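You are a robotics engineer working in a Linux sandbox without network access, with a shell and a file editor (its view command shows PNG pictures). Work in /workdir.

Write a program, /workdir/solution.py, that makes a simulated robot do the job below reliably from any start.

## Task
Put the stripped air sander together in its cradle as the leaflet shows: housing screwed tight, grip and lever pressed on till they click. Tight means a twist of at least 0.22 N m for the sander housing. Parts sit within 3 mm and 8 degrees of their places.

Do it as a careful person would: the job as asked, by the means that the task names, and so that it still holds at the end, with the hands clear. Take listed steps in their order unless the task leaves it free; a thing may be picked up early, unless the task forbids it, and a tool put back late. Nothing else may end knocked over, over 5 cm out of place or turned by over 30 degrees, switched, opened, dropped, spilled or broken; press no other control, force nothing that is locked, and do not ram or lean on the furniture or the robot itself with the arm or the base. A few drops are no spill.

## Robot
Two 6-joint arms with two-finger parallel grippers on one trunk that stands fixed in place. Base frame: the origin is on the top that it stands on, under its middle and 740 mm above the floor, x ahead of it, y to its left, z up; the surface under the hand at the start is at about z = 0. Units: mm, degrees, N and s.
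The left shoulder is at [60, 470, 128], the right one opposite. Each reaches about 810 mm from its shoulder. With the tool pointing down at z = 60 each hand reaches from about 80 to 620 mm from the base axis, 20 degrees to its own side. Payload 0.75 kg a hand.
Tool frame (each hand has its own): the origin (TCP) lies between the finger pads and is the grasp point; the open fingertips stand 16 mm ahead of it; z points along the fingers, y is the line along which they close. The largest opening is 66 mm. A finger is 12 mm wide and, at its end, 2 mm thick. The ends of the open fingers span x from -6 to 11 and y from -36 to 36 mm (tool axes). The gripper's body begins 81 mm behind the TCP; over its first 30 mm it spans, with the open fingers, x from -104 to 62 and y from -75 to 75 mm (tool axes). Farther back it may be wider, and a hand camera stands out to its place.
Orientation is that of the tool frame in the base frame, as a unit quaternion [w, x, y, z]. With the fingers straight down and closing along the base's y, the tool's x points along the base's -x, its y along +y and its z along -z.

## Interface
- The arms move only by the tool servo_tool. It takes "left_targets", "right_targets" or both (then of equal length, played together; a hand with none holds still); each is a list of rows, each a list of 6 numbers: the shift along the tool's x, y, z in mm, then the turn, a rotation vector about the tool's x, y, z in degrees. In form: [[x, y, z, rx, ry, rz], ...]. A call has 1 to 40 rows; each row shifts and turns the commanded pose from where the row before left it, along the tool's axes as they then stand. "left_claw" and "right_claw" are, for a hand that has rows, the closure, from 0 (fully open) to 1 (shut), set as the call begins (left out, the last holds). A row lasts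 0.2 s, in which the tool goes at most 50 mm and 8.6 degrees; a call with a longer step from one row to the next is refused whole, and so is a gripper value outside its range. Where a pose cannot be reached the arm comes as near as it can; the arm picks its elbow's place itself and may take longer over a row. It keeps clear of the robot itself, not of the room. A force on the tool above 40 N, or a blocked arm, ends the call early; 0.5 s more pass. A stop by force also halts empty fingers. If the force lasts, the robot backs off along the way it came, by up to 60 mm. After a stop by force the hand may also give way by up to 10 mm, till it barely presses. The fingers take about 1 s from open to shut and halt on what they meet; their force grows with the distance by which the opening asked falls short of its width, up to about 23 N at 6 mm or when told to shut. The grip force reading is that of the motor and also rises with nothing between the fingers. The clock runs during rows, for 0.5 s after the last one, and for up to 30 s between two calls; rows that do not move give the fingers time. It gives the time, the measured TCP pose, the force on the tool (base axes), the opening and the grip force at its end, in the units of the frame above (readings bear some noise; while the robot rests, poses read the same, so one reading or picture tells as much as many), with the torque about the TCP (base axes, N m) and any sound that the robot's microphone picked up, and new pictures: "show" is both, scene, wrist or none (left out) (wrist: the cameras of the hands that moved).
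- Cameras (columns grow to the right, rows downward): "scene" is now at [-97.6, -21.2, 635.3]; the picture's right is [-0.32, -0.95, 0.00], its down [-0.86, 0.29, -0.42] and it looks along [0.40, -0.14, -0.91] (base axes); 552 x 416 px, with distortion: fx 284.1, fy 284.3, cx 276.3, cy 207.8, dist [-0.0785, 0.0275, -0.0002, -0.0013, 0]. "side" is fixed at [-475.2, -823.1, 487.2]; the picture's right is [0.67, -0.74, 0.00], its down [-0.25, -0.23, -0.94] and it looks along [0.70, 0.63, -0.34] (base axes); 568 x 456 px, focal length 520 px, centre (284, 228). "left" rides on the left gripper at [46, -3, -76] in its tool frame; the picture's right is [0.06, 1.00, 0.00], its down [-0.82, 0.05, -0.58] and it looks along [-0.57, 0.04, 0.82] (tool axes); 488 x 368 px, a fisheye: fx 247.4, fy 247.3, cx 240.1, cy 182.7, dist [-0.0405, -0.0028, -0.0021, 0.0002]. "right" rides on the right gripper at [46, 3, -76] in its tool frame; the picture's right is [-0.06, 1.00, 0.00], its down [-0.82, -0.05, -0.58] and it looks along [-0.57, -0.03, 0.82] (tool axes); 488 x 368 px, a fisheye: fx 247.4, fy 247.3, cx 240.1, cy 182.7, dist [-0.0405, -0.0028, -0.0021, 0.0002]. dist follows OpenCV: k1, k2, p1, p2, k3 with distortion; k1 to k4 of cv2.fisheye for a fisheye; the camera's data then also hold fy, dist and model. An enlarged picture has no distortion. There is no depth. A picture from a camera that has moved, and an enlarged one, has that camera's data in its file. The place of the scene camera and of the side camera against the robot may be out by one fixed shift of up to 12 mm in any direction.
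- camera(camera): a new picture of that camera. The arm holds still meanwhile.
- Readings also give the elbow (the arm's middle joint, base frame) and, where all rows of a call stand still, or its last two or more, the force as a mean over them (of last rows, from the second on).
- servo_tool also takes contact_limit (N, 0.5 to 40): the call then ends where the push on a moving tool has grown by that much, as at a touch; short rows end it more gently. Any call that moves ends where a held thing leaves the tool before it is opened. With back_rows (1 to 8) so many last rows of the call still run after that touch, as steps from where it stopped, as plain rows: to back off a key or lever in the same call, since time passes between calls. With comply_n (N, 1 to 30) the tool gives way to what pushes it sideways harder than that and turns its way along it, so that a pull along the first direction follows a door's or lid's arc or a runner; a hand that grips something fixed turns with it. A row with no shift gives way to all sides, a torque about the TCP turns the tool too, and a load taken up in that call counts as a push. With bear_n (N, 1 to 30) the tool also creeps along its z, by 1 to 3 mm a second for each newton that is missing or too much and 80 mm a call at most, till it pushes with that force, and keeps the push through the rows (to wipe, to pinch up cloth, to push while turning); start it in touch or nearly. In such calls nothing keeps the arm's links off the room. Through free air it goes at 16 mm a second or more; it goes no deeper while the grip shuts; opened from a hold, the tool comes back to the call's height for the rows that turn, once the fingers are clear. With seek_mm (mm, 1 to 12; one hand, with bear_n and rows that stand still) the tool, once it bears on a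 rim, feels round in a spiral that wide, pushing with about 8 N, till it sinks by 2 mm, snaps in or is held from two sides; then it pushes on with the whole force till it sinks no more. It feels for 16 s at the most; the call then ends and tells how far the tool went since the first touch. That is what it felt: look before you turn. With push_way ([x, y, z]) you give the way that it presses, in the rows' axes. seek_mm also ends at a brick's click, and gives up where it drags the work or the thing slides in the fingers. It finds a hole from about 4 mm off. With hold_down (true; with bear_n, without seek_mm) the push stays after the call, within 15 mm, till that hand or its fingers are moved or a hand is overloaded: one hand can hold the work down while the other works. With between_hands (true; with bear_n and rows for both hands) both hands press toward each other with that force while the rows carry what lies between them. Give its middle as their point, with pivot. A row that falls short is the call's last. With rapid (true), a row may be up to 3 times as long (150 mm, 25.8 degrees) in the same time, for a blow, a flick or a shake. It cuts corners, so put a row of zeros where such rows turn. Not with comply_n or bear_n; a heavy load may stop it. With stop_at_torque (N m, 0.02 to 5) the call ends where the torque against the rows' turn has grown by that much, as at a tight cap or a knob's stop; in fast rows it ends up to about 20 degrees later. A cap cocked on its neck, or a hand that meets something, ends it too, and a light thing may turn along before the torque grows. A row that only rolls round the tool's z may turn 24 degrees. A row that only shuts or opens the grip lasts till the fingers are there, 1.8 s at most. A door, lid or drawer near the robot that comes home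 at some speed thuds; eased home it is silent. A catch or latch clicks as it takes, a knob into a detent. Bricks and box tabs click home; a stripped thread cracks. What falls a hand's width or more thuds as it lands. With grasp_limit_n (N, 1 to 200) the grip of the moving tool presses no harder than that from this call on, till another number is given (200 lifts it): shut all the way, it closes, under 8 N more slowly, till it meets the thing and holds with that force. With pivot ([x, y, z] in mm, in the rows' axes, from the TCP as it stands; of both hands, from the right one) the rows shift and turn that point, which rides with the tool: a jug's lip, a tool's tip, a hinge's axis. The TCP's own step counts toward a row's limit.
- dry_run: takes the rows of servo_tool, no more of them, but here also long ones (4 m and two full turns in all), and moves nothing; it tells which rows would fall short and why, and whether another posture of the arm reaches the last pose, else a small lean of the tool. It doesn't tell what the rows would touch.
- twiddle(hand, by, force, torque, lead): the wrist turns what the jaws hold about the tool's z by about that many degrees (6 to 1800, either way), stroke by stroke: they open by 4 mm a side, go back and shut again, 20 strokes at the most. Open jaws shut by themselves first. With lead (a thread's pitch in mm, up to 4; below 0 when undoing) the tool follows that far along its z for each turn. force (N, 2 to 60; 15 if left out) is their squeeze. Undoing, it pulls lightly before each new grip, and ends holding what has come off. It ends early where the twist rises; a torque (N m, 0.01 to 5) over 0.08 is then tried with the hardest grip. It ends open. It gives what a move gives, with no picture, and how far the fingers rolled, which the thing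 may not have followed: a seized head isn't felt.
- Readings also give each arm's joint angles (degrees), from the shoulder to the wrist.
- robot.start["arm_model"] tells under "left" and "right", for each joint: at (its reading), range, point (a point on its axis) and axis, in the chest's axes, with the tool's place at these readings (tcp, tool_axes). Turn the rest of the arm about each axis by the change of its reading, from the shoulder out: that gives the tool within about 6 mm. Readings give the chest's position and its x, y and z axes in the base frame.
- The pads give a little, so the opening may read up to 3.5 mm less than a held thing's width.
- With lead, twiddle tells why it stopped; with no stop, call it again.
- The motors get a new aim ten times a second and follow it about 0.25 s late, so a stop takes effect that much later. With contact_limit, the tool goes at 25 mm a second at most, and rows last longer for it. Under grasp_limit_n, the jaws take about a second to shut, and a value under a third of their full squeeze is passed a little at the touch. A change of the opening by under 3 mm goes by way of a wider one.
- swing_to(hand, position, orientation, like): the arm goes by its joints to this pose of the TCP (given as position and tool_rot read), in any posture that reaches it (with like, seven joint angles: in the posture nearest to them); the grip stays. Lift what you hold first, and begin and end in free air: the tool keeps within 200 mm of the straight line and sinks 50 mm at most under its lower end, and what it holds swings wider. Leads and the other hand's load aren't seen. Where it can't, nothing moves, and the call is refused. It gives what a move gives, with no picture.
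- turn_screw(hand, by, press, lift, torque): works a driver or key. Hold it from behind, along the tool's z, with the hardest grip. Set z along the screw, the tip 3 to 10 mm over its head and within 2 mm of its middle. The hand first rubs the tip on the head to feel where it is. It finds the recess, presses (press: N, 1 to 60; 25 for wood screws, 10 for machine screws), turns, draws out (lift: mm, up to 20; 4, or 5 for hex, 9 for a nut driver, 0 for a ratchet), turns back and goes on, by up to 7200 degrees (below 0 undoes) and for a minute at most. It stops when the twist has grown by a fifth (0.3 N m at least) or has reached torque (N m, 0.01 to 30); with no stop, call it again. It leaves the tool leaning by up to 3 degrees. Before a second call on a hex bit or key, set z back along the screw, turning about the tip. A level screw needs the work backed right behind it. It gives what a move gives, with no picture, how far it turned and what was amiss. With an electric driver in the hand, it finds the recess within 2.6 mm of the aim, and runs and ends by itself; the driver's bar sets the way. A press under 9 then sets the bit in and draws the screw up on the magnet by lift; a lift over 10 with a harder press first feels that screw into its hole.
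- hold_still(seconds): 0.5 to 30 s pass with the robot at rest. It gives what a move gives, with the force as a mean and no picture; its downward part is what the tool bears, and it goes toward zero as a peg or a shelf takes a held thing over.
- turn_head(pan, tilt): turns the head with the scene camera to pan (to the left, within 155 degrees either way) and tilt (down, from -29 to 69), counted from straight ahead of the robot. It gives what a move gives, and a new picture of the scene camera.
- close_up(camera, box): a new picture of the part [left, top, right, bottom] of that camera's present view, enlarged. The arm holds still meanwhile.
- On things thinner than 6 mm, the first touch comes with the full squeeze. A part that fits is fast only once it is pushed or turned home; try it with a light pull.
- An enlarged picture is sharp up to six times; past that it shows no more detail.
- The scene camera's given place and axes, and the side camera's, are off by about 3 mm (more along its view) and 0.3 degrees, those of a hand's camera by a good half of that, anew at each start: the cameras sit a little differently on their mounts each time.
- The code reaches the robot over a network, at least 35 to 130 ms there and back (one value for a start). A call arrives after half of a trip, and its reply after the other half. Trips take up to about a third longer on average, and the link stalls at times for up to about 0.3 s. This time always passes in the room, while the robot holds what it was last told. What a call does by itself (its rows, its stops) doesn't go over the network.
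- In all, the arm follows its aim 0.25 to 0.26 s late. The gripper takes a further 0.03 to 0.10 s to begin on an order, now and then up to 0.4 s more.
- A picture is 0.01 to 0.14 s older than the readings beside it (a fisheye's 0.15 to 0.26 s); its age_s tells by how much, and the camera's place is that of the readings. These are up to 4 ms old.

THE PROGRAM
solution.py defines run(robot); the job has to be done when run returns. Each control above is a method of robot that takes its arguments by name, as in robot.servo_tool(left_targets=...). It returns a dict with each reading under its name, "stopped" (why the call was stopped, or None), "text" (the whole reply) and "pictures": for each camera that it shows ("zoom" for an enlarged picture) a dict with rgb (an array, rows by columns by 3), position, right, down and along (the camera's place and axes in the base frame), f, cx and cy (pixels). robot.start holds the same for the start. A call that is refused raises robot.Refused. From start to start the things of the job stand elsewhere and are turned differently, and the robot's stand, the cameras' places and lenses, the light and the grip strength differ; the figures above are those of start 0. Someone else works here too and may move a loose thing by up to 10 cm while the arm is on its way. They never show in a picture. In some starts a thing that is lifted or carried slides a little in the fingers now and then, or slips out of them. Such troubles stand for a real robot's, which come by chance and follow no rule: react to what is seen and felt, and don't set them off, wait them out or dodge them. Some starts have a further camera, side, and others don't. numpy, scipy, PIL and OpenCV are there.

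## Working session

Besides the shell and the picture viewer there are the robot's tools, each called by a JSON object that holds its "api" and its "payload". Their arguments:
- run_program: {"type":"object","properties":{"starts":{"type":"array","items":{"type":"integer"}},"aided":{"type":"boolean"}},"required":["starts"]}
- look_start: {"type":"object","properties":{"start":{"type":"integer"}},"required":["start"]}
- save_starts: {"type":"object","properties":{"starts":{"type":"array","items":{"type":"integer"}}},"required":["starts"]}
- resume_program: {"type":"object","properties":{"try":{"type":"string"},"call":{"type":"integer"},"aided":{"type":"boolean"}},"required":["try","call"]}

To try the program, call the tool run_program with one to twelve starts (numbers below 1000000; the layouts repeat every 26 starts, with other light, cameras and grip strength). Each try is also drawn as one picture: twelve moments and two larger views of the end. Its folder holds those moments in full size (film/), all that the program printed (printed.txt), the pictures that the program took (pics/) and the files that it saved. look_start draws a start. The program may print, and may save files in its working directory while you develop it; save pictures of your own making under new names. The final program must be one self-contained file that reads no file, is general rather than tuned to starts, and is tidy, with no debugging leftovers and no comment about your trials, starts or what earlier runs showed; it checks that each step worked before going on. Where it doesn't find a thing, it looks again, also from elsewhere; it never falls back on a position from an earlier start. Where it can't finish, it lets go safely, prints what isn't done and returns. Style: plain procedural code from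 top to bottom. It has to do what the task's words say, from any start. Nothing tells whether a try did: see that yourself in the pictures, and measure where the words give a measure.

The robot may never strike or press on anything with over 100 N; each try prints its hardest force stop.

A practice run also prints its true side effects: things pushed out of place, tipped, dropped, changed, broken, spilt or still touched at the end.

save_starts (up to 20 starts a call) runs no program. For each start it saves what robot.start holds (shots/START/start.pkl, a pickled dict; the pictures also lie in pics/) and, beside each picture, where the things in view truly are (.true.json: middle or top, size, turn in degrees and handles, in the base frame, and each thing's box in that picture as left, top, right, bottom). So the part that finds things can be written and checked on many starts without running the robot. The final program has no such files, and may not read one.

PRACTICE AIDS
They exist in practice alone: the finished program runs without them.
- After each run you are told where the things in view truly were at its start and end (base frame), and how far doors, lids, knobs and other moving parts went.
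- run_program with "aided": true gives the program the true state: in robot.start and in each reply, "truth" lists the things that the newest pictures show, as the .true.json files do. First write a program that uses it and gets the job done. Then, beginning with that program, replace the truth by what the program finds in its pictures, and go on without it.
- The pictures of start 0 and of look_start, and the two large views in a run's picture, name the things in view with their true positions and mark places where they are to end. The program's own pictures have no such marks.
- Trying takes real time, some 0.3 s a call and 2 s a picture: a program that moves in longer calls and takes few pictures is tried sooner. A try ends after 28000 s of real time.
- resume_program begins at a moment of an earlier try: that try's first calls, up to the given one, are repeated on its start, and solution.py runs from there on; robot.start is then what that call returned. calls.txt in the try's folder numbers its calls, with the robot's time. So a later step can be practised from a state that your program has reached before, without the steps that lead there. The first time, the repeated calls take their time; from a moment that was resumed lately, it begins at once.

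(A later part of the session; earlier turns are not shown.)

```bash
cd /workdir && cat src/a_geom.py src/b_models.py src/c_vision.py
```

```text
"""Assemble the air sander.

Every thing has a small model of its edges.  The head camera finds the things roughly; the hand
cameras measure them, and the part in the fingers, right before each grasp and each insertion.
Lengths are in mm, angles in degrees, poses are 4 x 4 matrices in the base frame.
"""
import itertools

import cv2
import numpy as np
from scipy.optimize import least_squares
from scipy.spatial import ConvexHull
from scipy.spatial.transform import Rotation


# ---------------------------------------------------------------- poses and arm geometry

SIDE = {'left': -1, 'right': 1}
UP = np.array([0.0, 0.0, 1.0])
TIP = np.array([3.7, 0.0, 15.2])        # middle between the fingertips' ends, in the tool frame
inv = np.linalg.inv
norm = np.linalg.norm


def turn(vector):
    return cv2.Rodrigues(np.radians(np.asarray(vector, float)))[0]


def turn_vector(R):
    return Rotation.from_matrix(R[:3, :3]).as_rotvec(degrees=True)


def ry(angle):
    return turn([0, angle, 0])


def rz(angle):
    return turn([0, 0, angle])


def frame(R=np.eye(3), p=(0, 0, 0)):
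    T = np.eye(4)
    T[:3, :3], T[:3, 3] = R, p
    return T


def flat(x=0.0, y=0.0, z=0.0, yaw=0.0):
    return frame(rz(yaw), (x, y, z))


def apply(T, points):
    return np.asarray(points, float) @ T[:3, :3].T + T[:3, 3]


def moved(T, step):
    """T shifted by step[:3] and turned about its own origin by step[3:], both in base axes."""
    return frame(turn(step[3:]) @ T[:3, :3], T[:3, 3] + step[:3])


def raised(T, dz):
    return frame(T[:3, :3], T[:3, 3] + dz * UP)


def between(A, B):
    """The step that takes pose A to pose B."""
    return np.r_[B[:3, 3] - A[:3, 3], turn_vector(B[:3, :3] @ A[:3, :3].T)]


def wrap(angle, period=360.0):
    return (angle + period / 2) % period - period / 2


def yaw_of(T):
    return np.degrees(np.arctan2(T[1, 0], T[0, 0]))


def tilt_of(T):
    return np.degrees(np.arccos(np.clip(T[2, 2], -1, 1)))


def tool_at(tip, yaw, lean=0.0):
    """Tool pose with the fingertips at tip, facing yaw, the fingers leaning forward from straight down."""
    R = rz(yaw) @ ry(180 - lean)
    return frame(R, np.asarray(tip, float) - R @ TIP)


def shoulder(hand):
    return np.array([60.0, -470.0 * SIDE[hand], 128.0])


def bearing_from(hand, point):
    d = np.asarray(point)[:2] - shoulder(hand)[:2]
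    return np.degrees(np.arctan2(d[1], d[0]))


def forward(hand, q):
    s = SIDE[hand]
    R = rz(s * q[0]) @ ry(q[1])
    p = shoulder(hand) + R @ [60, 0, 300]
    R = R @ ry(q[2])
    p = p + R @ [0, 0, 300]
    R = R @ rz(s * q[3]) @ ry(q[4]) @ rz(s * q[5])
    return frame(R, p + R @ [0, 0, 199.8])


def inverse(hand, T):
    """Joint angles for a tool pose, with the elbow up; beyond reach, those of the stretched arm."""
    s, upper = SIDE[hand], np.hypot(60, 300)
    wrist = T[:3, 3] - 199.8 * T[:3, 2] - shoulder(hand)
    bend = np.arccos(np.clip((wrist @ wrist - upper ** 2 - 300 ** 2) / (600 * upper), -1, 1))
    rise = np.arctan2(norm(wrist[:2]), wrist[2]) - np.arctan2(300 * np.sin(bend), upper + 300 * np.cos(bend))
    base, lift, elbow = np.degrees([np.arctan2(wrist[1], wrist[0]), rise - np.arctan2(60, 300),
                                    bend + np.arctan2(60, 300)])
    a, b, c = Rotation.from_matrix((rz(base) @ ry(lift + elbow)).T @ T[:3, :3]).as_euler('ZYZ', degrees=True)
    return np.array([s * base, lift, elbow, s * a, b, s * c])


def jacobian(pose_of, q):
    T = pose_of(q)
    return np.stack([between(T, pose_of(q + 0.01 * d)) / 0.01 for d in np.eye(6)], 1)


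# ---------------------------------------------------------------- models of the things
# An edge is (points, tangents, colour): it runs counter-clockwise round a patch that has more of
# that colour than its surroundings (None: any contrast).  A contour is the outline of a convex
# shape, which depends on the eye.  Solids hide what lies behind them.

WOOD = (0.9, 0.0, -0.6, 0)               # weights of red, green, blue and of the vanes' rusty hue
YELLOW = (0.2, 0.5, -0.8, 0)
RED = (0.6, -0.7, -0.3, 0)
RUST = (0, 0, 0, 1)
BRIGHT = (0.45, 0.45, 0.45, 0)
DARK = (-0.45, -0.45, -0.45, 0)
SLOTS = (36, 108, 180, 252, 324)


def minus(colour):
    return tuple(-c for c in colour)


def ring(r, z, x=0.0, y=0.0, n=48):
    a = np.linspace(0, 2 * np.pi, n, endpoint=False)
    return np.stack([x + r * np.cos(a), y + r * np.sin(a), np.full(n, float(z))], 1)


def corners(x0, x1, y0, y1, z):
    return np.array([[x0, y0, z], [x1, y0, z], [x1, y1, z], [x0, y1, z]], float)


def block(x0, x1, y0, y1, z0, z1):
    return np.vstack([corners(x0, x1, y0, y1, z0), corners(x0, x1, y0, y1, z1)])


def drum(*profile, x=0.0, n=72):
    return np.vstack([ring(r, z, x, n=n) for r, z in profile])


def circle(r, z, colour, x=0.0, y=0.0):
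    points = ring(r, z, x, y, int(np.clip(4 * r, 16, 110)))
    along = np.roll(points, -1, 0) - np.roll(points, 1, 0)
    return points, along / norm(along, axis=1)[:, None], colour


def polyline(points, colour, pitch, closed=True):
    points = np.array(points, float)
    if closed:
        points = np.vstack([points, points[:1]])
    steps = np.diff(points, axis=0)
    ends = np.r_[0, np.cumsum(norm(steps, axis=1))]
    count = max(2, round(ends[-1] / pitch))
    at = (np.arange(count) + 0.5) * ends[-1] / count
    k = np.searchsorted(ends, at) - 1
    along = steps[k] / norm(steps[k], axis=1)[:, None]
    return points[k] + along * (at - ends[k])[:, None], along, colour


def model(edges=(), contours=(), solids=(), good=0.7, **facts):
    """Facts: height of the top over the origin, width for the fingers, period of its symmetry; good is a sure match."""
    points = np.vstack([part[0] for part in (*edges, *contours)])
    middle = (points.min(0) + points.max(0)) / 2
    return dict(edges=list(edges), contours=list(contours), middle=middle, radius=norm(points - middle, axis=1).max(),
                solids=[np.unique(ConvexHull(s).equations.round(5), axis=0) for s in solids], good=good, **facts)


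def board(length, width, top, solids=()):
    a, b = length / 2, width / 2
    return model([polyline(corners(-a, a, -b, b, top), WOOD, 4)], solids=solids, height=top, width=width, period=180)


def foot_model():
    tab = corners(-88, -45.4, -10, 10, 29)
    return model([circle(61.6, 9.6, YELLOW), circle(3.78, 93.8, BRIGHT), circle(0.8, 85.7, BRIGHT, 20.7),
                  circle(25.8, 46.8, None), polyline(tab, None, 3, False)],
                 solids=[drum((52, 12), (52, 24), (38, 36), (26, 46.5)), block(-88, -46, -10, 10, 16, 29),
                         drum((5, 47), (5, 92), n=16), drum((2, 47), (2, 82), x=20.5, n=12)])


def plate_model(middle):
    disc = drum((25, 0.3), (25, 8.7))
    return model([circle(24.75, 9, None), middle, circle(2.9, 9, DARK, 20.5)], [(disc, None)], [disc],
                 height=9, width=50, period=360)


def rotor_model():
    slot = [[15.3, 2.45, 22], [6.8, 2.45, 22], [6.8, -2.45, 22], [15.3, -2.45, 22]]
    arc = ring(15.96, 22, n=72)[2:13] @ rz(1).T
    return model([circle(5.78, 22, DARK), *(polyline(apply(flat(yaw=a), slot), DARK, 1.2, False) for a in SLOTS),
                  *(polyline(apply(flat(yaw=a), arc), None, 1.5, False) for a in SLOTS)],
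                 solids=[drum((16, 0), (16, 20))], height=22, width=32, period=72)


def vane_model():
    shape = np.vstack([block(-4.25, 4.25, -1.2, 1.2, 0.4, 20.6), block(-3.85, 3.85, -1.6, 1.6, 0.4, 20.6),
                       block(-3.85, 3.85, -1.2, 1.2, 0, 21)])
    ends = [polyline([[x, -1.2, 20.8], [x, 1.2, 20.8]], None, 0.6, False) for x in (-4.05, 4.05)]
    return model(ends, [(shape, RUST)], [shape], 0.5, height=21, width=3.2, period=180)


def lying_vane_model():
    shape = block(-10.4, 10.4, -4.15, 4.15, 0.2, 3.0)
    return model([polyline(corners(-10.4, 10.4, -4.15, 4.15, 3), RED, 0.9)], [(shape, RED)], [shape], 0.6,
                 height=3.2, width=8.5, period=180)


def housing_model():
    shell = drum((29.85, 0.5), (29.85, 63.5))
    nut = np.array([[x, y, 30.3 + z] for x in (75, 85.8) for y, z, _ in ring(8.95, 0, n=6)])
    return model([circle(29.12, 64, None), circle(12.96, 64, DARK), polyline(corners(51.9, 60.3, -8.2, 8.2, 44.1), DARK, 1.2)],
                 [(shell, None), (nut, YELLOW)], [shell, block(28, 76, -14, 14, 18, 44)], 0.85,
                 height=64, width=60, period=360)


def grip_model():
    dome = drum((28.97, 6), *((28.97 * t, 14 + 5 * (1 - t * t) ** 0.52) for t in (1, 0.95, 0.85, 0.7, 0.5, 0.25)))
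    return model([circle(28.97, 14, None)], [(dome, DARK)], [dome], height=19, width=58, period=0)


def lever_model():
    half = np.array([[43.1, 11.8, 5.3], [43.1, 11.8, 24.5], [35.7, 11.8, 24.5], [10.5, 11.8, 46.4], [-5, 18.3, 46.4],
                     *ring(8.5, 46.4, -34.9, 9.8, 16)[4:9]])
    outline = np.vstack([half, half[::-1] * [1, -1, 1]])
    ramp, paddle = outline[[2, 3, -4, -3]], outline[3:-3]
    return model([polyline(outline[1:-1], None, 2, False), polyline(outline[[-2, -1, 0, 1]], None, 1)],
                 solids=[block(28, 43.1, -12, 12, 6, 24.5), np.vstack([ramp, ramp - 6 * UP]), np.vstack([paddle, paddle - 3 * UP])],
                 height=47, width=24, period=360)


def finger_outline(gap, side):
    """Corners of one finger: along its far inner edge, its end and its near outer edge."""
    far, near = TIP + [-5, gap / 2 - 0.15, 0], TIP + [5, gap / 2 - 0.15, 0]
    outer = near + [0, 1.55, 0]
    return np.array([far + [-10.6, 2.95, -30], far, near, outer, outer + [5.6, 14.7, -30]]) * [1, side, 1]


def hand_model(gap):
    edges, solids = [], []
    for side in (1, -1):
        edges.append(polyline(finger_outline(gap, side)[::side], None, 1.0, False))
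        wedge = np.vstack([corners(-1.3, 8.7, -0.15, 1.4, 15.2), corners(-26, 22, 6.5, 36, -55)])
        solids.append((wedge + [0, gap / 2, 0]) * [1, side, 1])
    return model(edges, solids=solids)


MODELS = {
    'tray': board(240, 160, 11.4),
    'holder': board(160, 40, 16.2, [block(-80, 80, -20, 20, 0, 16.2)]),
    'rest': board(130, 120, 11.2),
    'collar': model([circle(19.6, 6, None), circle(12.7, 6, None)], height=7, width=40, period=0),
    'cradle': board(190, 160, 11.4, [block(-90, -70, -27.6, 27.6, 0, 32)]),
    'foot': foot_model(),
    'bearing': model([circle(11.75, 8, RED), circle(7.85, 8, minus(RED)), circle(5.85, 8, DARK)],
                     solids=[drum((14, 0), (14, 8))], height=8, width=28, period=0),
    'lower plate': plate_model(circle(6.2, 9, DARK)),
    'upper plate': plate_model(circle(14.9, 9, None)),
    'cylinder': model([circle(24.8, 22, None), circle(19.54, 22, DARK, -2.55), circle(2.7, 22, DARK, 20.5)],
                      [(drum((25, 0.3), (25, 21.7)), DARK)], [drum((25, 0), (25, 20))], 0.62, height=22, width=50, period=360),
    'rotor': rotor_model(),
    'vane': vane_model(),
    'lying vane': lying_vane_model(),
    'housing': housing_model(),
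    'grip': grip_model(),
    'lever': lever_model(),
}


def body(kind, T, slack=(0, 0, 0, 0, 0, 0)):
    """A thing at pose T; slack is how far a fit may expect it to be off (mm and degrees, base axes)."""
    return {'kind': kind, 'model': MODELS[kind], 'T': T, 'slack': np.array(slack, float)}


# ---------------------------------------------------------------- measuring in pictures
# A shot is a set of views (a picture and close-ups of it) that share one camera pose T.

def camera_pose(view):
    u, _, v = np.linalg.svd(np.stack([view['right'], view['down'], view['along']], 1))
    return frame(u @ v, view['position'])


def project(view, T, points):
    x, y, z = np.moveaxis((points - T[:3, 3]) @ T[:3, :3], -1, 0)
    z = np.maximum(z, 1e-3)
    u, v = x / z, y / z
    r2 = u * u + v * v + 1e-12
    if view.get('model') == 'fisheye':
        angle = np.arctan(np.sqrt(r2))
        scale = angle * np.polyval([*view['dist'][::-1], 1], angle ** 2) / np.sqrt(r2)
        u, v = u * scale, v * scale
    elif view.get('model'):
        k1, k2, p1, p2, k3 = view['dist']
        scale = np.polyval([k3, k2, k1, 1], np.minimum(r2, 2.0))
        u, v = u * scale + 2 * p1 * u * v + p2 * (r2 + 2 * u * u), v * scale + p1 * (r2 + 2 * v * v) + 2 * p2 * u * v
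    return np.stack([view['cx'] + view['f'] * u, view['cy'] + view.get('fy', view['f']) * v], -1) - 0.5


def in_picture(view, pixels, margin=3):
    height, width = view['rgb'].shape[:2]
    inside = ((pixels > margin) & (pixels < [width - 1 - margin, height - 1 - margin])).all(-1)
    if view.get('model') == 'fisheye':
        inside &= norm(pixels - [view['cx'], view['cy']], axis=-1) < 0.93 * view['f'] - margin
    return inside


def sample(view, pixels, blur):
    blur = round(2 * blur) / 2
    if ('blurred', blur) not in view:
        red, green, blue = cv2.split(cv2.GaussianBlur(view['rgb'].astype(np.float32), (0, 0), blur))
        rust = (red - 1.8 * green + 0.8 * blue) / (red + green + 20)
        view['blurred', blur] = cv2.merge([red, green, blue, 300 * np.maximum(rust - 0.04, 0)])
    return cv2.remap(view['blurred', blur], pixels.astype(np.float32), None, cv2.INTER_CUBIC,
                     borderMode=cv2.BORDER_REPLICATE)


def contour(shape, eye, colour):
    rays = shape - eye
    ahead = rays.mean(0) / norm(rays.mean(0))
    right = np.cross(ahead, [0.31, 0.95, 0.01])
    seen = np.stack([rays @ right, rays @ np.cross(right, ahead)], 1) / (rays @ ahead)[:, None]
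    loop = shape[ConvexHull(seen).vertices]
    return polyline(loop, colour, max(0.6, np.ptp(shape, axis=0).max() / 35))


def hidden(points, eye, thing, margin):
    """Which points the thing's solids, grown by margin, hide from the eye."""
    back = inv(thing['T'])
    points, eye = apply(back, points), apply(back, eye)
    result = np.zeros(len(points), bool)
    for planes in thing['model']['solids']:
        out_at_eye = planes[:, :3] @ eye + planes[:, 3] - margin
        rate = (points - eye) @ planes[:, :3].T
        cross = -out_at_eye / np.where(abs(rate) < 1e-9, 1e-9, rate)
        result |= np.where(rate < 0, cross, 0).max(1) < np.where(rate >= 0, cross, 1).min(1).clip(max=1)
    return result


def visible_edges(thing, eye, others):
    """Points, tangents, colours and edge numbers of what the eye can see of a thing, in the base frame."""
    local_eye = apply(inv(thing['T']), eye)
    edges = thing['model']['edges'] + [contour(s, local_eye, c) for s, c in thing['model']['contours']]
    points = apply(thing['T'], np.vstack([e[0] for e in edges]))
    tangents = np.vstack([e[1] for e in edges]) @ thing['T'][:3, :3].T
    numbers = np.repeat(np.arange(len(edges)), [len(e[0]) for e in edges])
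    colours = np.array([e[2] or (0, 0, 0, 0) for e in edges], float)[numbers]
    seen = ~hidden(points, eye, thing, -0.6)
    for other in others:
        if other is not thing:
            seen &= ~hidden(points, eye, other, 1.0 if other['kind'] == 'hand' else -0.3)
    return points[seen], tangents[seen], colours[seen], numbers[seen]


def find_edges(view, T, points, tangents, colours, reach):
    """Look across each model edge, about reach mm each way, for the edge in the picture.

    Gives the distance to it (mm), how that changes as the point moves, the picture's scale there
    (pixels per mm), whether the point is in the picture, and whether an edge was found.
    """
    at = project(view, T, points)
    slope = np.stack([(project(view, T, points + 0.01 * d) - at) / 0.01 for d in np.eye(3)], 2)
    along = np.einsum('nij,nj->ni', slope, tangents)
    along /= norm(along, axis=1)[:, None] + 1e-9
    across = np.stack([-along[:, 1], along[:, 0]], 1)
    rate = np.einsum('ni,nij->nj', across, slope)
    scale = norm(rate, axis=1) + 1e-9
    inside = in_picture(view, at)
    if not inside.any():
        return np.zeros(len(at)), rate, scale, inside, inside
    span = float(np.clip(reach * np.median(scale[inside]), 2.0, 40))
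    offsets = np.arange(-np.ceil(span) - 1.5, np.ceil(span) + 1.6, 0.5)
    line = at[:, None] + offsets[None, :, None] * across[:, None]
    profile = sum(sample(view, line + k * along[:, None], max(1.0, span / 10)) for k in (-1.5, 0, 1.5)) / 3
    change, offsets = profile[:, :-2] - profile[:, 2:], offsets[1:-1]
    strength = np.where(colours.any(1)[:, None], np.einsum('nsc,nc->ns', change, colours), 0.8 * norm(change, axis=2))
    a, b, c = strength[:, :-2], strength[:, 1:-1], strength[:, 2:]
    peaks = (b >= a) & (b > c) & (b > 2.5 / max(1.0, span / 10))
    merit = peaks * np.sqrt(np.maximum(b, 0)) * np.exp(-0.5 * (offsets[1:-1] / (0.8 * span)) ** 2)
    best = (np.arange(len(at)), merit.argmax(1))
    offset = offsets[1:-1][best[1]] + 0.25 * (a[best] - c[best]) / np.minimum(a[best] - 2 * b[best] + c[best], -1e-6)
    return offset / scale, rate / scale[:, None], scale, inside, inside & peaks[best]


def fit(shot, things, reaches, screens=()):
    """Move the camera and the things, each within its slack, till the models lie on the picture.

    Screens only hide things.  Sets each thing's 'match', the share of its visible edges that were
    found in place, and 'matches', the same edge by edge.
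    """
    movers = [shot, *things]
    priors = [m['T'] for m in movers]
    slack = np.concatenate([m['slack'] for m in movers])
    for reach in reaches:
        eye = shot['T'][:3, 3]
        rows, misses, noises = [], [], []
        for k, thing in enumerate(things, 1):
            points, tangents, colours, numbers = visible_edges(thing, eye, [*things, *screens])
            thing['match'], thing['seen'], thing['matches'] = 0.0, 0, np.zeros(20)
            if len(points) < 3:
                continue
            found = [find_edges(view, shot['T'], points, tangents, colours, reach) for view in shot['views']]
            sharpest = np.argmax([f[2] * f[3] for f in found], 0), np.arange(len(points))
            miss, rate, scale, inside, good = (np.stack(column)[sharpest] for column in zip(*found))
            noise = 0.06 + 0.35 / scale
            J = np.zeros((len(points), len(slack)))
            J[:, :6] = -np.c_[rate, np.radians(np.cross(points - eye, rate))]
            J[:, 6 * k:6 * k + 6] = np.c_[rate, np.radians(np.cross(points - thing['T'][:3, 3], rate))]
            rows.append(J[good])
            misses.append(miss[good])
            noises.append(noise[good])
            thing['seen'] = int(inside.sum())
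            there = good & (abs(miss) < 2.2 * noise)
            thing['match'] = float(there.sum() / max(thing['seen'], 20))
            thing['matches'] = np.bincount(numbers, there, 20) / np.bincount(numbers, inside, 20).clip(5)
        if not rows:
            return
        J, miss, noise = np.vstack(rows) * slack, np.concatenate(misses), np.concatenate(noises)
        so_far = np.concatenate([between(p, m['T']) for p, m in zip(priors, movers)]) / np.maximum(slack, 1e-3)
        step = np.zeros(len(slack))
        for width in np.geomspace(1.0, 0.25, 8):
            spread = np.maximum(width * reach, 1.5 * noise)
            weight = (1 + ((miss - J @ step) / spread) ** 2) ** -2 / (2 * spread) ** 2
            step = np.linalg.solve((J.T * weight) @ J + np.eye(len(slack)), (J.T * weight) @ miss - so_far * (slack > 0))
        for mover, part in zip(movers, (step * slack).reshape(-1, 6)):
            mover['T'] = moved(mover['T'], part)


def edge_field(patch, colour):
    """How a patch's edges run, as complex numbers; without a colour, at twice the angle, so either contrast counts."""
    down, right = np.gradient(patch @ np.float32(colour) if colour else patch, axis=(0, 1))
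    slope = -right - 1j * down
    if colour:
        return slope / (abs(slope) + 3)
    strength = np.sqrt((abs(slope) ** 2).sum(2)) + 1e-6
    return (slope ** 2).sum(2) / (strength * (strength + 4))


def scan(view, T, kinds, middle, half, step, yaws=(0,), z=0.0, tilt=np.eye(3)):
    """Match models against a picture over a square of the table; gives (score, pose), best first."""
    groups, layer = {}, 0.1 if tilt[2, 2] == 1 else 4
    for kind in kinds:
        for points, tangents, colour in MODELS[kind]['edges']:
            level = abs(tangents[:, 2]) < 1e-3
            for (x, y, height), (dx, dy, _) in zip(points[level] @ tilt.T, tangents[level] @ tilt.T):
                groups.setdefault((layer * round(height / layer), colour), []).append((x + 1j * y, dy - 1j * dx))
    groups = {key: np.array(group).T for key, group in groups.items()}
    size, count = int(max(abs(g[0]).max() for g in groups.values()) / step) + 2, int(half / step)
    axis = np.arange(-count - size, count + size + 1) * step
    x, y = np.meshgrid(middle[0] + axis, middle[1] + axis)
    scores = np.zeros((len(yaws), 2 * count + 1, 2 * count + 1), np.float32)
    for (height, colour), (points, normals) in groups.items():
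        pixels = project(view, T, np.dstack([x, y, np.full(x.shape, z + height)]))
        inside = in_picture(view, pixels)
        pitch = np.median(norm(np.diff(pixels, axis=1), axis=2)[inside[:, 1:]]) if inside[:, 1:].any() else 1
        field = inside * edge_field(cv2.GaussianBlur(sample(view, pixels, np.clip(0.4 * pitch, 0.5, 8)), (0, 0), 0.8), colour)
        field = np.dstack([field.real, field.imag]).astype(np.float32)
        for score, spin in zip(scores, np.exp(1j * np.radians(yaws))):
            at, ways = np.round(points * spin / step) + size * (1 + 1j), (normals * spin) ** (1 if colour else 2)
            kernel = np.zeros((2 * size + 1, 2 * size + 1, 2), np.float32)
            np.add.at(kernel, (at.imag.astype(int), at.real.astype(int)), np.c_[ways.real, ways.imag])
            score += cv2.matchTemplate(field, kernel, cv2.TM_CCORR)
    best, which = scores.max(0) / sum(g.shape[1] for g in groups.values()), scores.argmax(0)
    results = []
    for _ in range(5):
        row, column = np.unravel_index(best.argmax(), best.shape)
        if best[row, column] > 0:
            pose = flat(x[0, column + size], y[row + size, 0], z, yaws[which[row, column]]) @ frame(tilt)
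            results.append((float(best[row, column]), pose))
        cv2.circle(best, (int(column), int(row)), max(2, size // 2), 0, -1)
    return results
```

```bash
cd /workdir && cat src/d_arm.py src/e_look.py src/f_survey.py
```

```text
# ---------------------------------------------------------------- moving an arm
# An arm is a dict: 'q' are its joint readings, 'told' is the pose it was last told to hold.  Its
# joints sag and stick, so the two differ by an amount that depends on the way the arm came.

FINGERTIPS = frame(p=TIP)
APPROACH = np.array([[-7, 10, 24], [-7, 10, 24], [-3, 4, 21], [0, 0, 18], [0, 0, 12], [0, 0, 6], [0, 0, 2], [0, 0, 0]])


class Mishap(Exception):
    """A try at a step has gone wrong."""


def new_arm(robot, hand):
    arm = {'robot': robot, 'hand': hand, 'errors': np.zeros(14), 'fix': np.zeros(6), 'lag': 0.0,
           'load': None, 'home': None, 'brought': None, 'snapped': False, 'trouble spots': [],
           'lens': robot.start['pictures'][hand]}
    note(arm, robot.start)
    arm['mount'] = inv(forward(hand, arm['q'])) @ camera_pose(arm['lens'])
    return arm


def note(arm, reply):
    """Take over the readings of a reply; the tool's position refines the coarser joint angles."""
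    hand = arm['hand']
    q = np.delete(np.array(reply[hand + '_joint angles'], float), 2)
    J = jacobian(lambda a: forward(hand, a), q)[:3]
    miss = reply[hand + '_position'] - forward(hand, q)[:3, 3]
    arm['q'] = q + J.T @ np.linalg.solve(J @ J.T + 9 * np.eye(3), miss)
    arm['gap'] = reply[hand + '_finger_gap']
    arm['snapped'] |= 'snap' in reply['text'] or 'click' in reply['text']
    if 'left the tool' in reply['text']:
        arm['load'] = None
    return reply


def levers(q):
    """How far the wrist is out from the shoulder and from the elbow, level."""
    fore = 300 * np.sin(np.radians(q[1] + q[2]))
    return (ry(q[1]) @ [60, 0, 300])[0] + fore, fore


def joint_errors(errors, q):
    return errors[:6] + np.r_[0, errors[6:8] * np.array(levers(q)) / 400, 0, 0, 0]


def model_pose(hand, errors, q):
    return forward(hand, q + joint_errors(errors, q)) @ frame(turn(errors[11:14]), errors[8:11])


def tool_pose(arm, q=None):
    """Where the tool truly is: the calibrated model with the correction from the last look."""
    return moved(model_pose(arm['hand'], arm['errors'], arm['q'] if q is None else q), arm['fix'])


def joints_for(arm, T):
    errors = arm['errors']
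    q = inverse(arm['hand'], moved(T, -arm['fix']) @ inv(frame(turn(errors[11:14]), errors[8:11])))
    return q - joint_errors(errors, q - errors[:6])


def command_for(arm, q, way=0):
    """The pose to command for joints that are to move up (1) or down (-1) to q, or to rest there (0)."""
    out, fore = levers(q)
    sag = np.array([0, 0.0026 * out, 0.0016 * fore, 0, 0.1, 0])
    stick = np.array([0.3, 0.1 + 0.0013 * out, 0.42, 0.2, 0.15, 0.4])
    return forward(arm['hand'], q - sag + way * stick)


def as_read(arm, step, point=FINGERTIPS):
    """A true step of a point of the tool, as a step of the tool in the arm's own reckoning."""
    goal = moved(tool_pose(arm) @ point, np.asarray(step, float)) @ inv(point)
    return between(*(forward(arm['hand'], joints_for(arm, T)) for T in (tool_pose(arm), goal)))


def cut_short(reply):
    return bool(reply['stopped']) or 'out of reach' in reply['text']


def send(arm, commands, opening=None, **options):
    """Play commanded poses, one a row where they are close enough; the fingers go to the opening meanwhile."""
    hand, rows = arm['hand'], []
    if opening is not None:
        options[hand + '_claw'] = float(np.clip(1 - opening / 66.4, 0, 1))
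    for command in commands:
        start, whole = arm['told'], between(arm['told'], command)
        parts = int(max(norm(whole[:3]) / 48, norm(whole[3:]) / 8.4)) + 1
        for k in range(1, parts + 1):
            step = inv(arm['told']) @ moved(start, whole * k / parts)
            row = np.r_[step[:3, 3].round(1), turn_vector(step).round(2)]
            arm['told'] = arm['told'] @ frame(turn(row[3:]), row[:3])
            rows.append(row.tolist())
    for first in range(0, len(rows), 40):
        reply = note(arm, arm['robot'].servo_tool(**{hand + '_targets': rows[first:first + 40]}, **options))
        if cut_short(reply):
            arm['told'], arm['adrift'] = command_for(arm, arm['q']), True
            break
    return reply


def swing(arm, T):
    """Go to a pose through free air; this also makes the arm's command known exactly."""
    q = joints_for(arm, T)
    told = command_for(arm, q)
    x, y, z, w = Rotation.from_matrix(told[:3, :3]).as_quat()
    note(arm, arm['robot'].swing_to(hand=arm['hand'], position=told[:3, 3].tolist(), orientation=[w, x, y, z],
                                    like=np.insert(q, 2, 0).tolist()))
    arm['told'], arm['adrift'] = told, False


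def move(arm, *poses, pace=30, **options):
    """Take the fingertips along straight lines, at most about pace mm a row, easing in and out."""
    stops = [tool_pose(arm), *poses]
    angles = [arm['q']] + [joints_for(arm, T) for T in poses]
    tips = np.array([apply(T, TIP) for T in stops])
    lengths = np.maximum(norm(np.diff(tips, axis=0), axis=1), 4.5 * abs(np.diff(angles, axis=0)).max(1))
    ends = np.r_[0, np.cumsum(lengths + 1e-6)]
    count = int(1.3 * ends[-1] / pace) + 2
    t = np.arange(1, count + 1) / count
    commands, last = [], arm['q']
    for at in ends[-1] * (0.4 * t + 0.6 * t * t * (3 - 2 * t)):
        k = min(np.searchsorted(ends, at), len(poses))
        share = (at - ends[k - 1]) / (ends[k] - ends[k - 1])
        R = tool_pose(arm, angles[k - 1] + share * (angles[k] - angles[k - 1]))[:3, :3]
        q = joints_for(arm, frame(R, tips[k - 1] + share * (tips[k] - tips[k - 1]) - R @ TIP))
        commands.append(command_for(arm, q, np.clip((q - last) / 0.05, -1, 1)))
        last = q
    return send(arm, commands + commands[-1:], **options)


def shift(arm, offsets, **options):
    """Play shifts from the present command, one a row, without any turn."""
    axes = np.array([as_read(arm, 10 * d)[:3] / 10 for d in np.eye(6)[:3]])
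    return send(arm, [moved(arm['told'], np.r_[offset @ axes, 0, 0, 0]) for offset in np.array(offsets, float)], **options)


def slide(arm, step, pace=5.0, **options):
    count = int(norm(step) / pace) + 1
    return shift(arm, np.outer(np.r_[1:count + 1, count] / count, step), **options)


def settle(arm, goal, point=FINGERTIPS, within=0.7, within_degrees=1.0, tries=7):
    """Bring a point of the tool to hover at goal.

    Each try comes in from the same side and from above, so the joints stick alike each time, and
    a descent from there runs straight.  The tool is turned no more than it has to be.
    """
    approach = APPROACH @ rz(bearing_from(arm['hand'], goal[:3, 3])).T
    q = joints_for(arm, raised(goal, 3) @ inv(point))
    aim = command_for(arm, q, np.sign(q - joints_for(arm, moved(goal, np.r_[approach[2], 0, 0, 0]) @ inv(point))))
    for k in range(tries):
        if send(arm, [moved(aim, np.r_[offset, 0, 0, 0]) for offset in approach])['stopped']:
            return False
        arm['lag'] += strain(arm)
        miss = between(tool_pose(arm) @ point, goal)
        level = norm(miss[3:]) < within_degrees * (1 + 0.25 * k)
        if level and norm(miss[:2]) < within * (1 + 0.1 * k) and -4 < miss[2] < 1.5:
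            return True
        step = as_read(arm, np.r_[miss[:3] + UP, miss[3:] * (not level)], point) * (1 if k < 2 else 0.7)
        aim = moved(aim, np.r_[step[:3], step[3:] * (not level)])
    return norm(miss[:2]) < 3 * within and abs(miss[2]) < 5 and norm(miss[3:]) < 4


def height(arm, point=FINGERTIPS):
    return (tool_pose(arm) @ point)[2, 3]


def strain(arm):
    """How much farther the command lies below the tool than in a free descent; 10 mm press with 3 N."""
    return forward(arm['hand'], arm['q'])[2, 3] - arm['told'][2, 3] - arm['lag']


def lower(arm, z, point=FINGERTIPS, push=5.0, stride=8.0, axis=UP):
    """Descend straight till a point of the tool is at height z; False if it is held up on the way."""
    while (left := height(arm, point) - z) > 0.5:
        if strain(arm) > push:
            return False
        step = min(max(left - 1.5, min(left, 1.5), 1.0), stride)
        if cut_short(slide(arm, -step * axis, pace=0.8 + step / 3)):
            return False
    return True


def ease(arm):
    """Take the push off, without lifting."""
    slide(arm, (max(strain(arm), 0) + 2) * UP)


def wiggle(arm, radius):
    angles = np.radians(np.arange(1, 16) * 60)
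    size = radius * np.minimum(1, np.minimum(np.arange(1, 16) / 3, np.arange(14, -1, -1) / 6))
    shift(arm, np.c_[size * np.cos(angles), size * np.sin(angles), 0 * size])


def roll(arm, angle, pace, **options):
    """Turn the tool about its own axis, sinking as the housing's thread does."""
    count = int(angle / pace) + 1
    turns = np.r_[1:count + 1, count] * angle / count
    return send(arm, [arm['told'] @ flat(z=1.5 * a / 360, yaw=a) for a in turns], **options)


def set_fingers(arm, opening):
    return send(arm, [arm['told']] * int(3 + abs(opening - arm['gap']) / 16), opening)


# ---------------------------------------------------------------- looking and calibrating

CALIBRATED = (1.5, 1.5, 1.5, 0.3, 0.3, 0.3)
RIGID = (0, 0, 0, 0, 0, 0)


def enlarge(robot, camera, lens, T, middle, radius):
    """A close-up of a ball in the camera's view."""
    height, width = lens['rgb'].shape[:2]
    pixels = project(lens, T, middle + apply(frame(T[:3, :3]), ring(radius, 0, n=12)))
    centre = (pixels.min(0) + pixels.max(0)) / 2
    half = np.clip(np.ptp(pixels, axis=0).max() / 2, 35, height / 2 - 1)
    centre = np.clip(centre, half, np.array([width, height]) - half)
    box = np.r_[centre - half, centre + half].astype(int).tolist()
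    return robot.close_up(camera=camera, box=box)['pictures']['zoom']


def look(arm, *details):
    """A shot from the hand camera, with a close-up for each (point, radius)."""
    robot, hand = arm['robot'], arm['hand']
    T = tool_pose(arm) @ arm['mount']
    views = [robot.camera(camera=hand)['pictures'][hand]]
    views += [enlarge(robot, hand, arm['lens'], T, np.asarray(point, float), radius) for point, radius in details]
    return {'views': views, 'T': T, 'slack': np.array(CALIBRATED)}


def hand_in(arm, shot):
    return {'kind': 'hand', 'model': hand_model(arm['gap']), 'T': shot['T'] @ inv(arm['mount']), 'slack': np.zeros(6)}


def believe(arm, shot):
    """Correct the arm's model so that it agrees with the camera pose that a fit has found."""
    arm['fix'] = between(model_pose(arm['hand'], arm['errors'], arm['q']), shot['T'] @ inv(arm['mount']))


def find_fingertips(arm):
    """The camera is not quite where it is said to be: measure it against the fingers."""
    shot = dict(look(arm, (apply(tool_pose(arm), TIP), 42)), slack=np.zeros(6))
    fingers = dict(hand_in(arm, shot), slack=np.array([4, 4, 4, 0, 0, 0.0]))
    fit(shot, [fingers], (4, 3, 2, 1, 0.5, 0.4, 0.4))
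    if fingers['match'] > 0.6:
        arm['mount'] = inv(fingers['T']) @ shot['T']
    return fingers['match'] > 0.6


def viewpoint(point, yaw, lean, distance):
    """A tool pose from which the hand camera has a clear view of a point that far ahead."""
    R = rz(yaw) @ ry(180 - lean)
    return frame(R, np.asarray(point, float) - R @ [8 - 0.17 * distance, 0, distance])


def sight_board(arm, kinds, T, spread):
    """Where the camera is against a board that should lie within spread of T; None if it isn't seen."""
    shot = look(arm, (T[:3, 3], 135))
    screens = [hand_in(arm, shot)]
    for _, guess in scan(shot['views'][0], shot['T'], kinds, T[:2, 3], spread, 3, yaw_of(T) + np.arange(-9, 10, 1.5))[:2]:
        trial = dict(shot, T=T @ inv(guess) @ shot['T'], slack=np.array([25, 25, 12, 4, 4, 4.0]))
        screens = [hand_in(arm, trial)]
        things = [body(kind, T) for kind in kinds]
        fit(trial, things, (10, 8, 6, 4, 3, 2, 1.2, 0.8, 0.8), screens)
        if things[0]['match'] > 0.7:
            return inv(T) @ trial['T']
    return None


def calibrate(arm, boards, sightings):
    """Find the joints' errors and the boards' places that explain all sightings (name, q, camera on board)."""
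    names = sorted({name for name, _, _ in sightings})
    expected = np.r_[1, 1.5, 1.5, 2, 2, 2, 0.5, 0.5, 0.5, 0.5, 0.8, 0.2, 0.2, 0.2, [8, 8, 1] * len(names)]

    def placed(x):
        return {name: moved(boards[name], [dx, dy, 0, 0, 0, da]) for name, (dx, dy, da) in zip(names, x[14:].reshape(-1, 3))}

    def misses(x):
        places = placed(x)
        steps = [between(model_pose(arm['hand'], x[:14], q) @ arm['mount'] @ inv(seen), places[name])
                 for name, q, seen in sightings]
        return np.r_[(np.array(steps) / [0.5, 0.5, 0.5, 0.2, 0.2, 0.15]).ravel(), x / expected]

    result = least_squares(misses, np.zeros(len(expected)), loss='soft_l1', f_scale=2, max_nfev=30)
    arm['errors'], arm['fix'] = result.x[:14], np.zeros(6)
    return placed(result.x)


# ---------------------------------------------------------------- finding the way about

PARKED = {'left': tool_at([300, 440, 260], -8), 'right': tool_at([300, -470, 290], 0)}
BOARDS = {'cradle': (['cradle', 'foot'], 360), 'tray': (['tray'], 180), 'holder': (['holder'], 180), 'rest': (['rest'], 180)}


def find_boards(robot):
    """The boards' places from the head camera, which turns to look again for any that it misses."""
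    boards = {}
    for pan, tilt in ((-10, 62), (-35, 60), (25, 60)):
        view = robot.turn_head(pan=pan, tilt=tilt)['pictures']['scene']
        eye = camera_pose(view)
        for name, (kinds, period) in BOARDS.items():
            for _, rough in [] if name in boards else scan(view, eye, kinds, (250, -80), 480, 4, np.arange(0, period, 4))[:2]:
                zoom = enlarge(robot, 'scene', view, eye, rough[:3, 3], 150)
                board = body(name, scan(zoom, eye, kinds, rough[:2, 3], 12, 3, np.arange(0, period, 2))[0][1], (8, 8, 0, 0, 0, 3))
                fit({'views': [view], 'T': eye, 'slack': np.zeros(6)}, [board], (6, 4, 4))
                if board['match'] > 0.55:
                    boards[name] = board['T']
                    break
        if len(boards) == len(BOARDS):
            return boards
    raise Mishap('cannot see the ' + ', '.join(name for name in BOARDS if name not in boards))


def lean_to_reach(hand, point):
    """How far the fingers must lean forward for the arm to work at a point, neither stretched nor cramped."""
    return float(np.interp(norm(point[:2] - shoulder(hand)[:2]), [115, 200, 525, 640], [-30, 0, 0, 30]))


def survey(arm, boards, views):
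    """Calibrate an arm on views (board, turn, distance) of the boards; gives their places as this arm has them."""
    hand, sightings, places = arm['hand'], [], dict(boards)
    have_fingertips = False
    for name, roll, distance in views:
        middle = places[name][:3, 3]
        lean = lean_to_reach(hand, middle) * 1.2
        move(arm, viewpoint(middle, bearing_from(hand, middle) + roll, lean, distance), pace=36)
        have_fingertips = have_fingertips or find_fingertips(arm)
        seen = sight_board(arm, BOARDS[name][0], places[name], 60)
        if seen is not None:
            sightings.append((name, arm['q'], seen))
            places.update(calibrate(arm, boards, sightings))
    if len(sightings) < 3 or not have_fingertips:
        raise Mishap(f'the {hand} hand camera cannot make out the boards')
    return places
```

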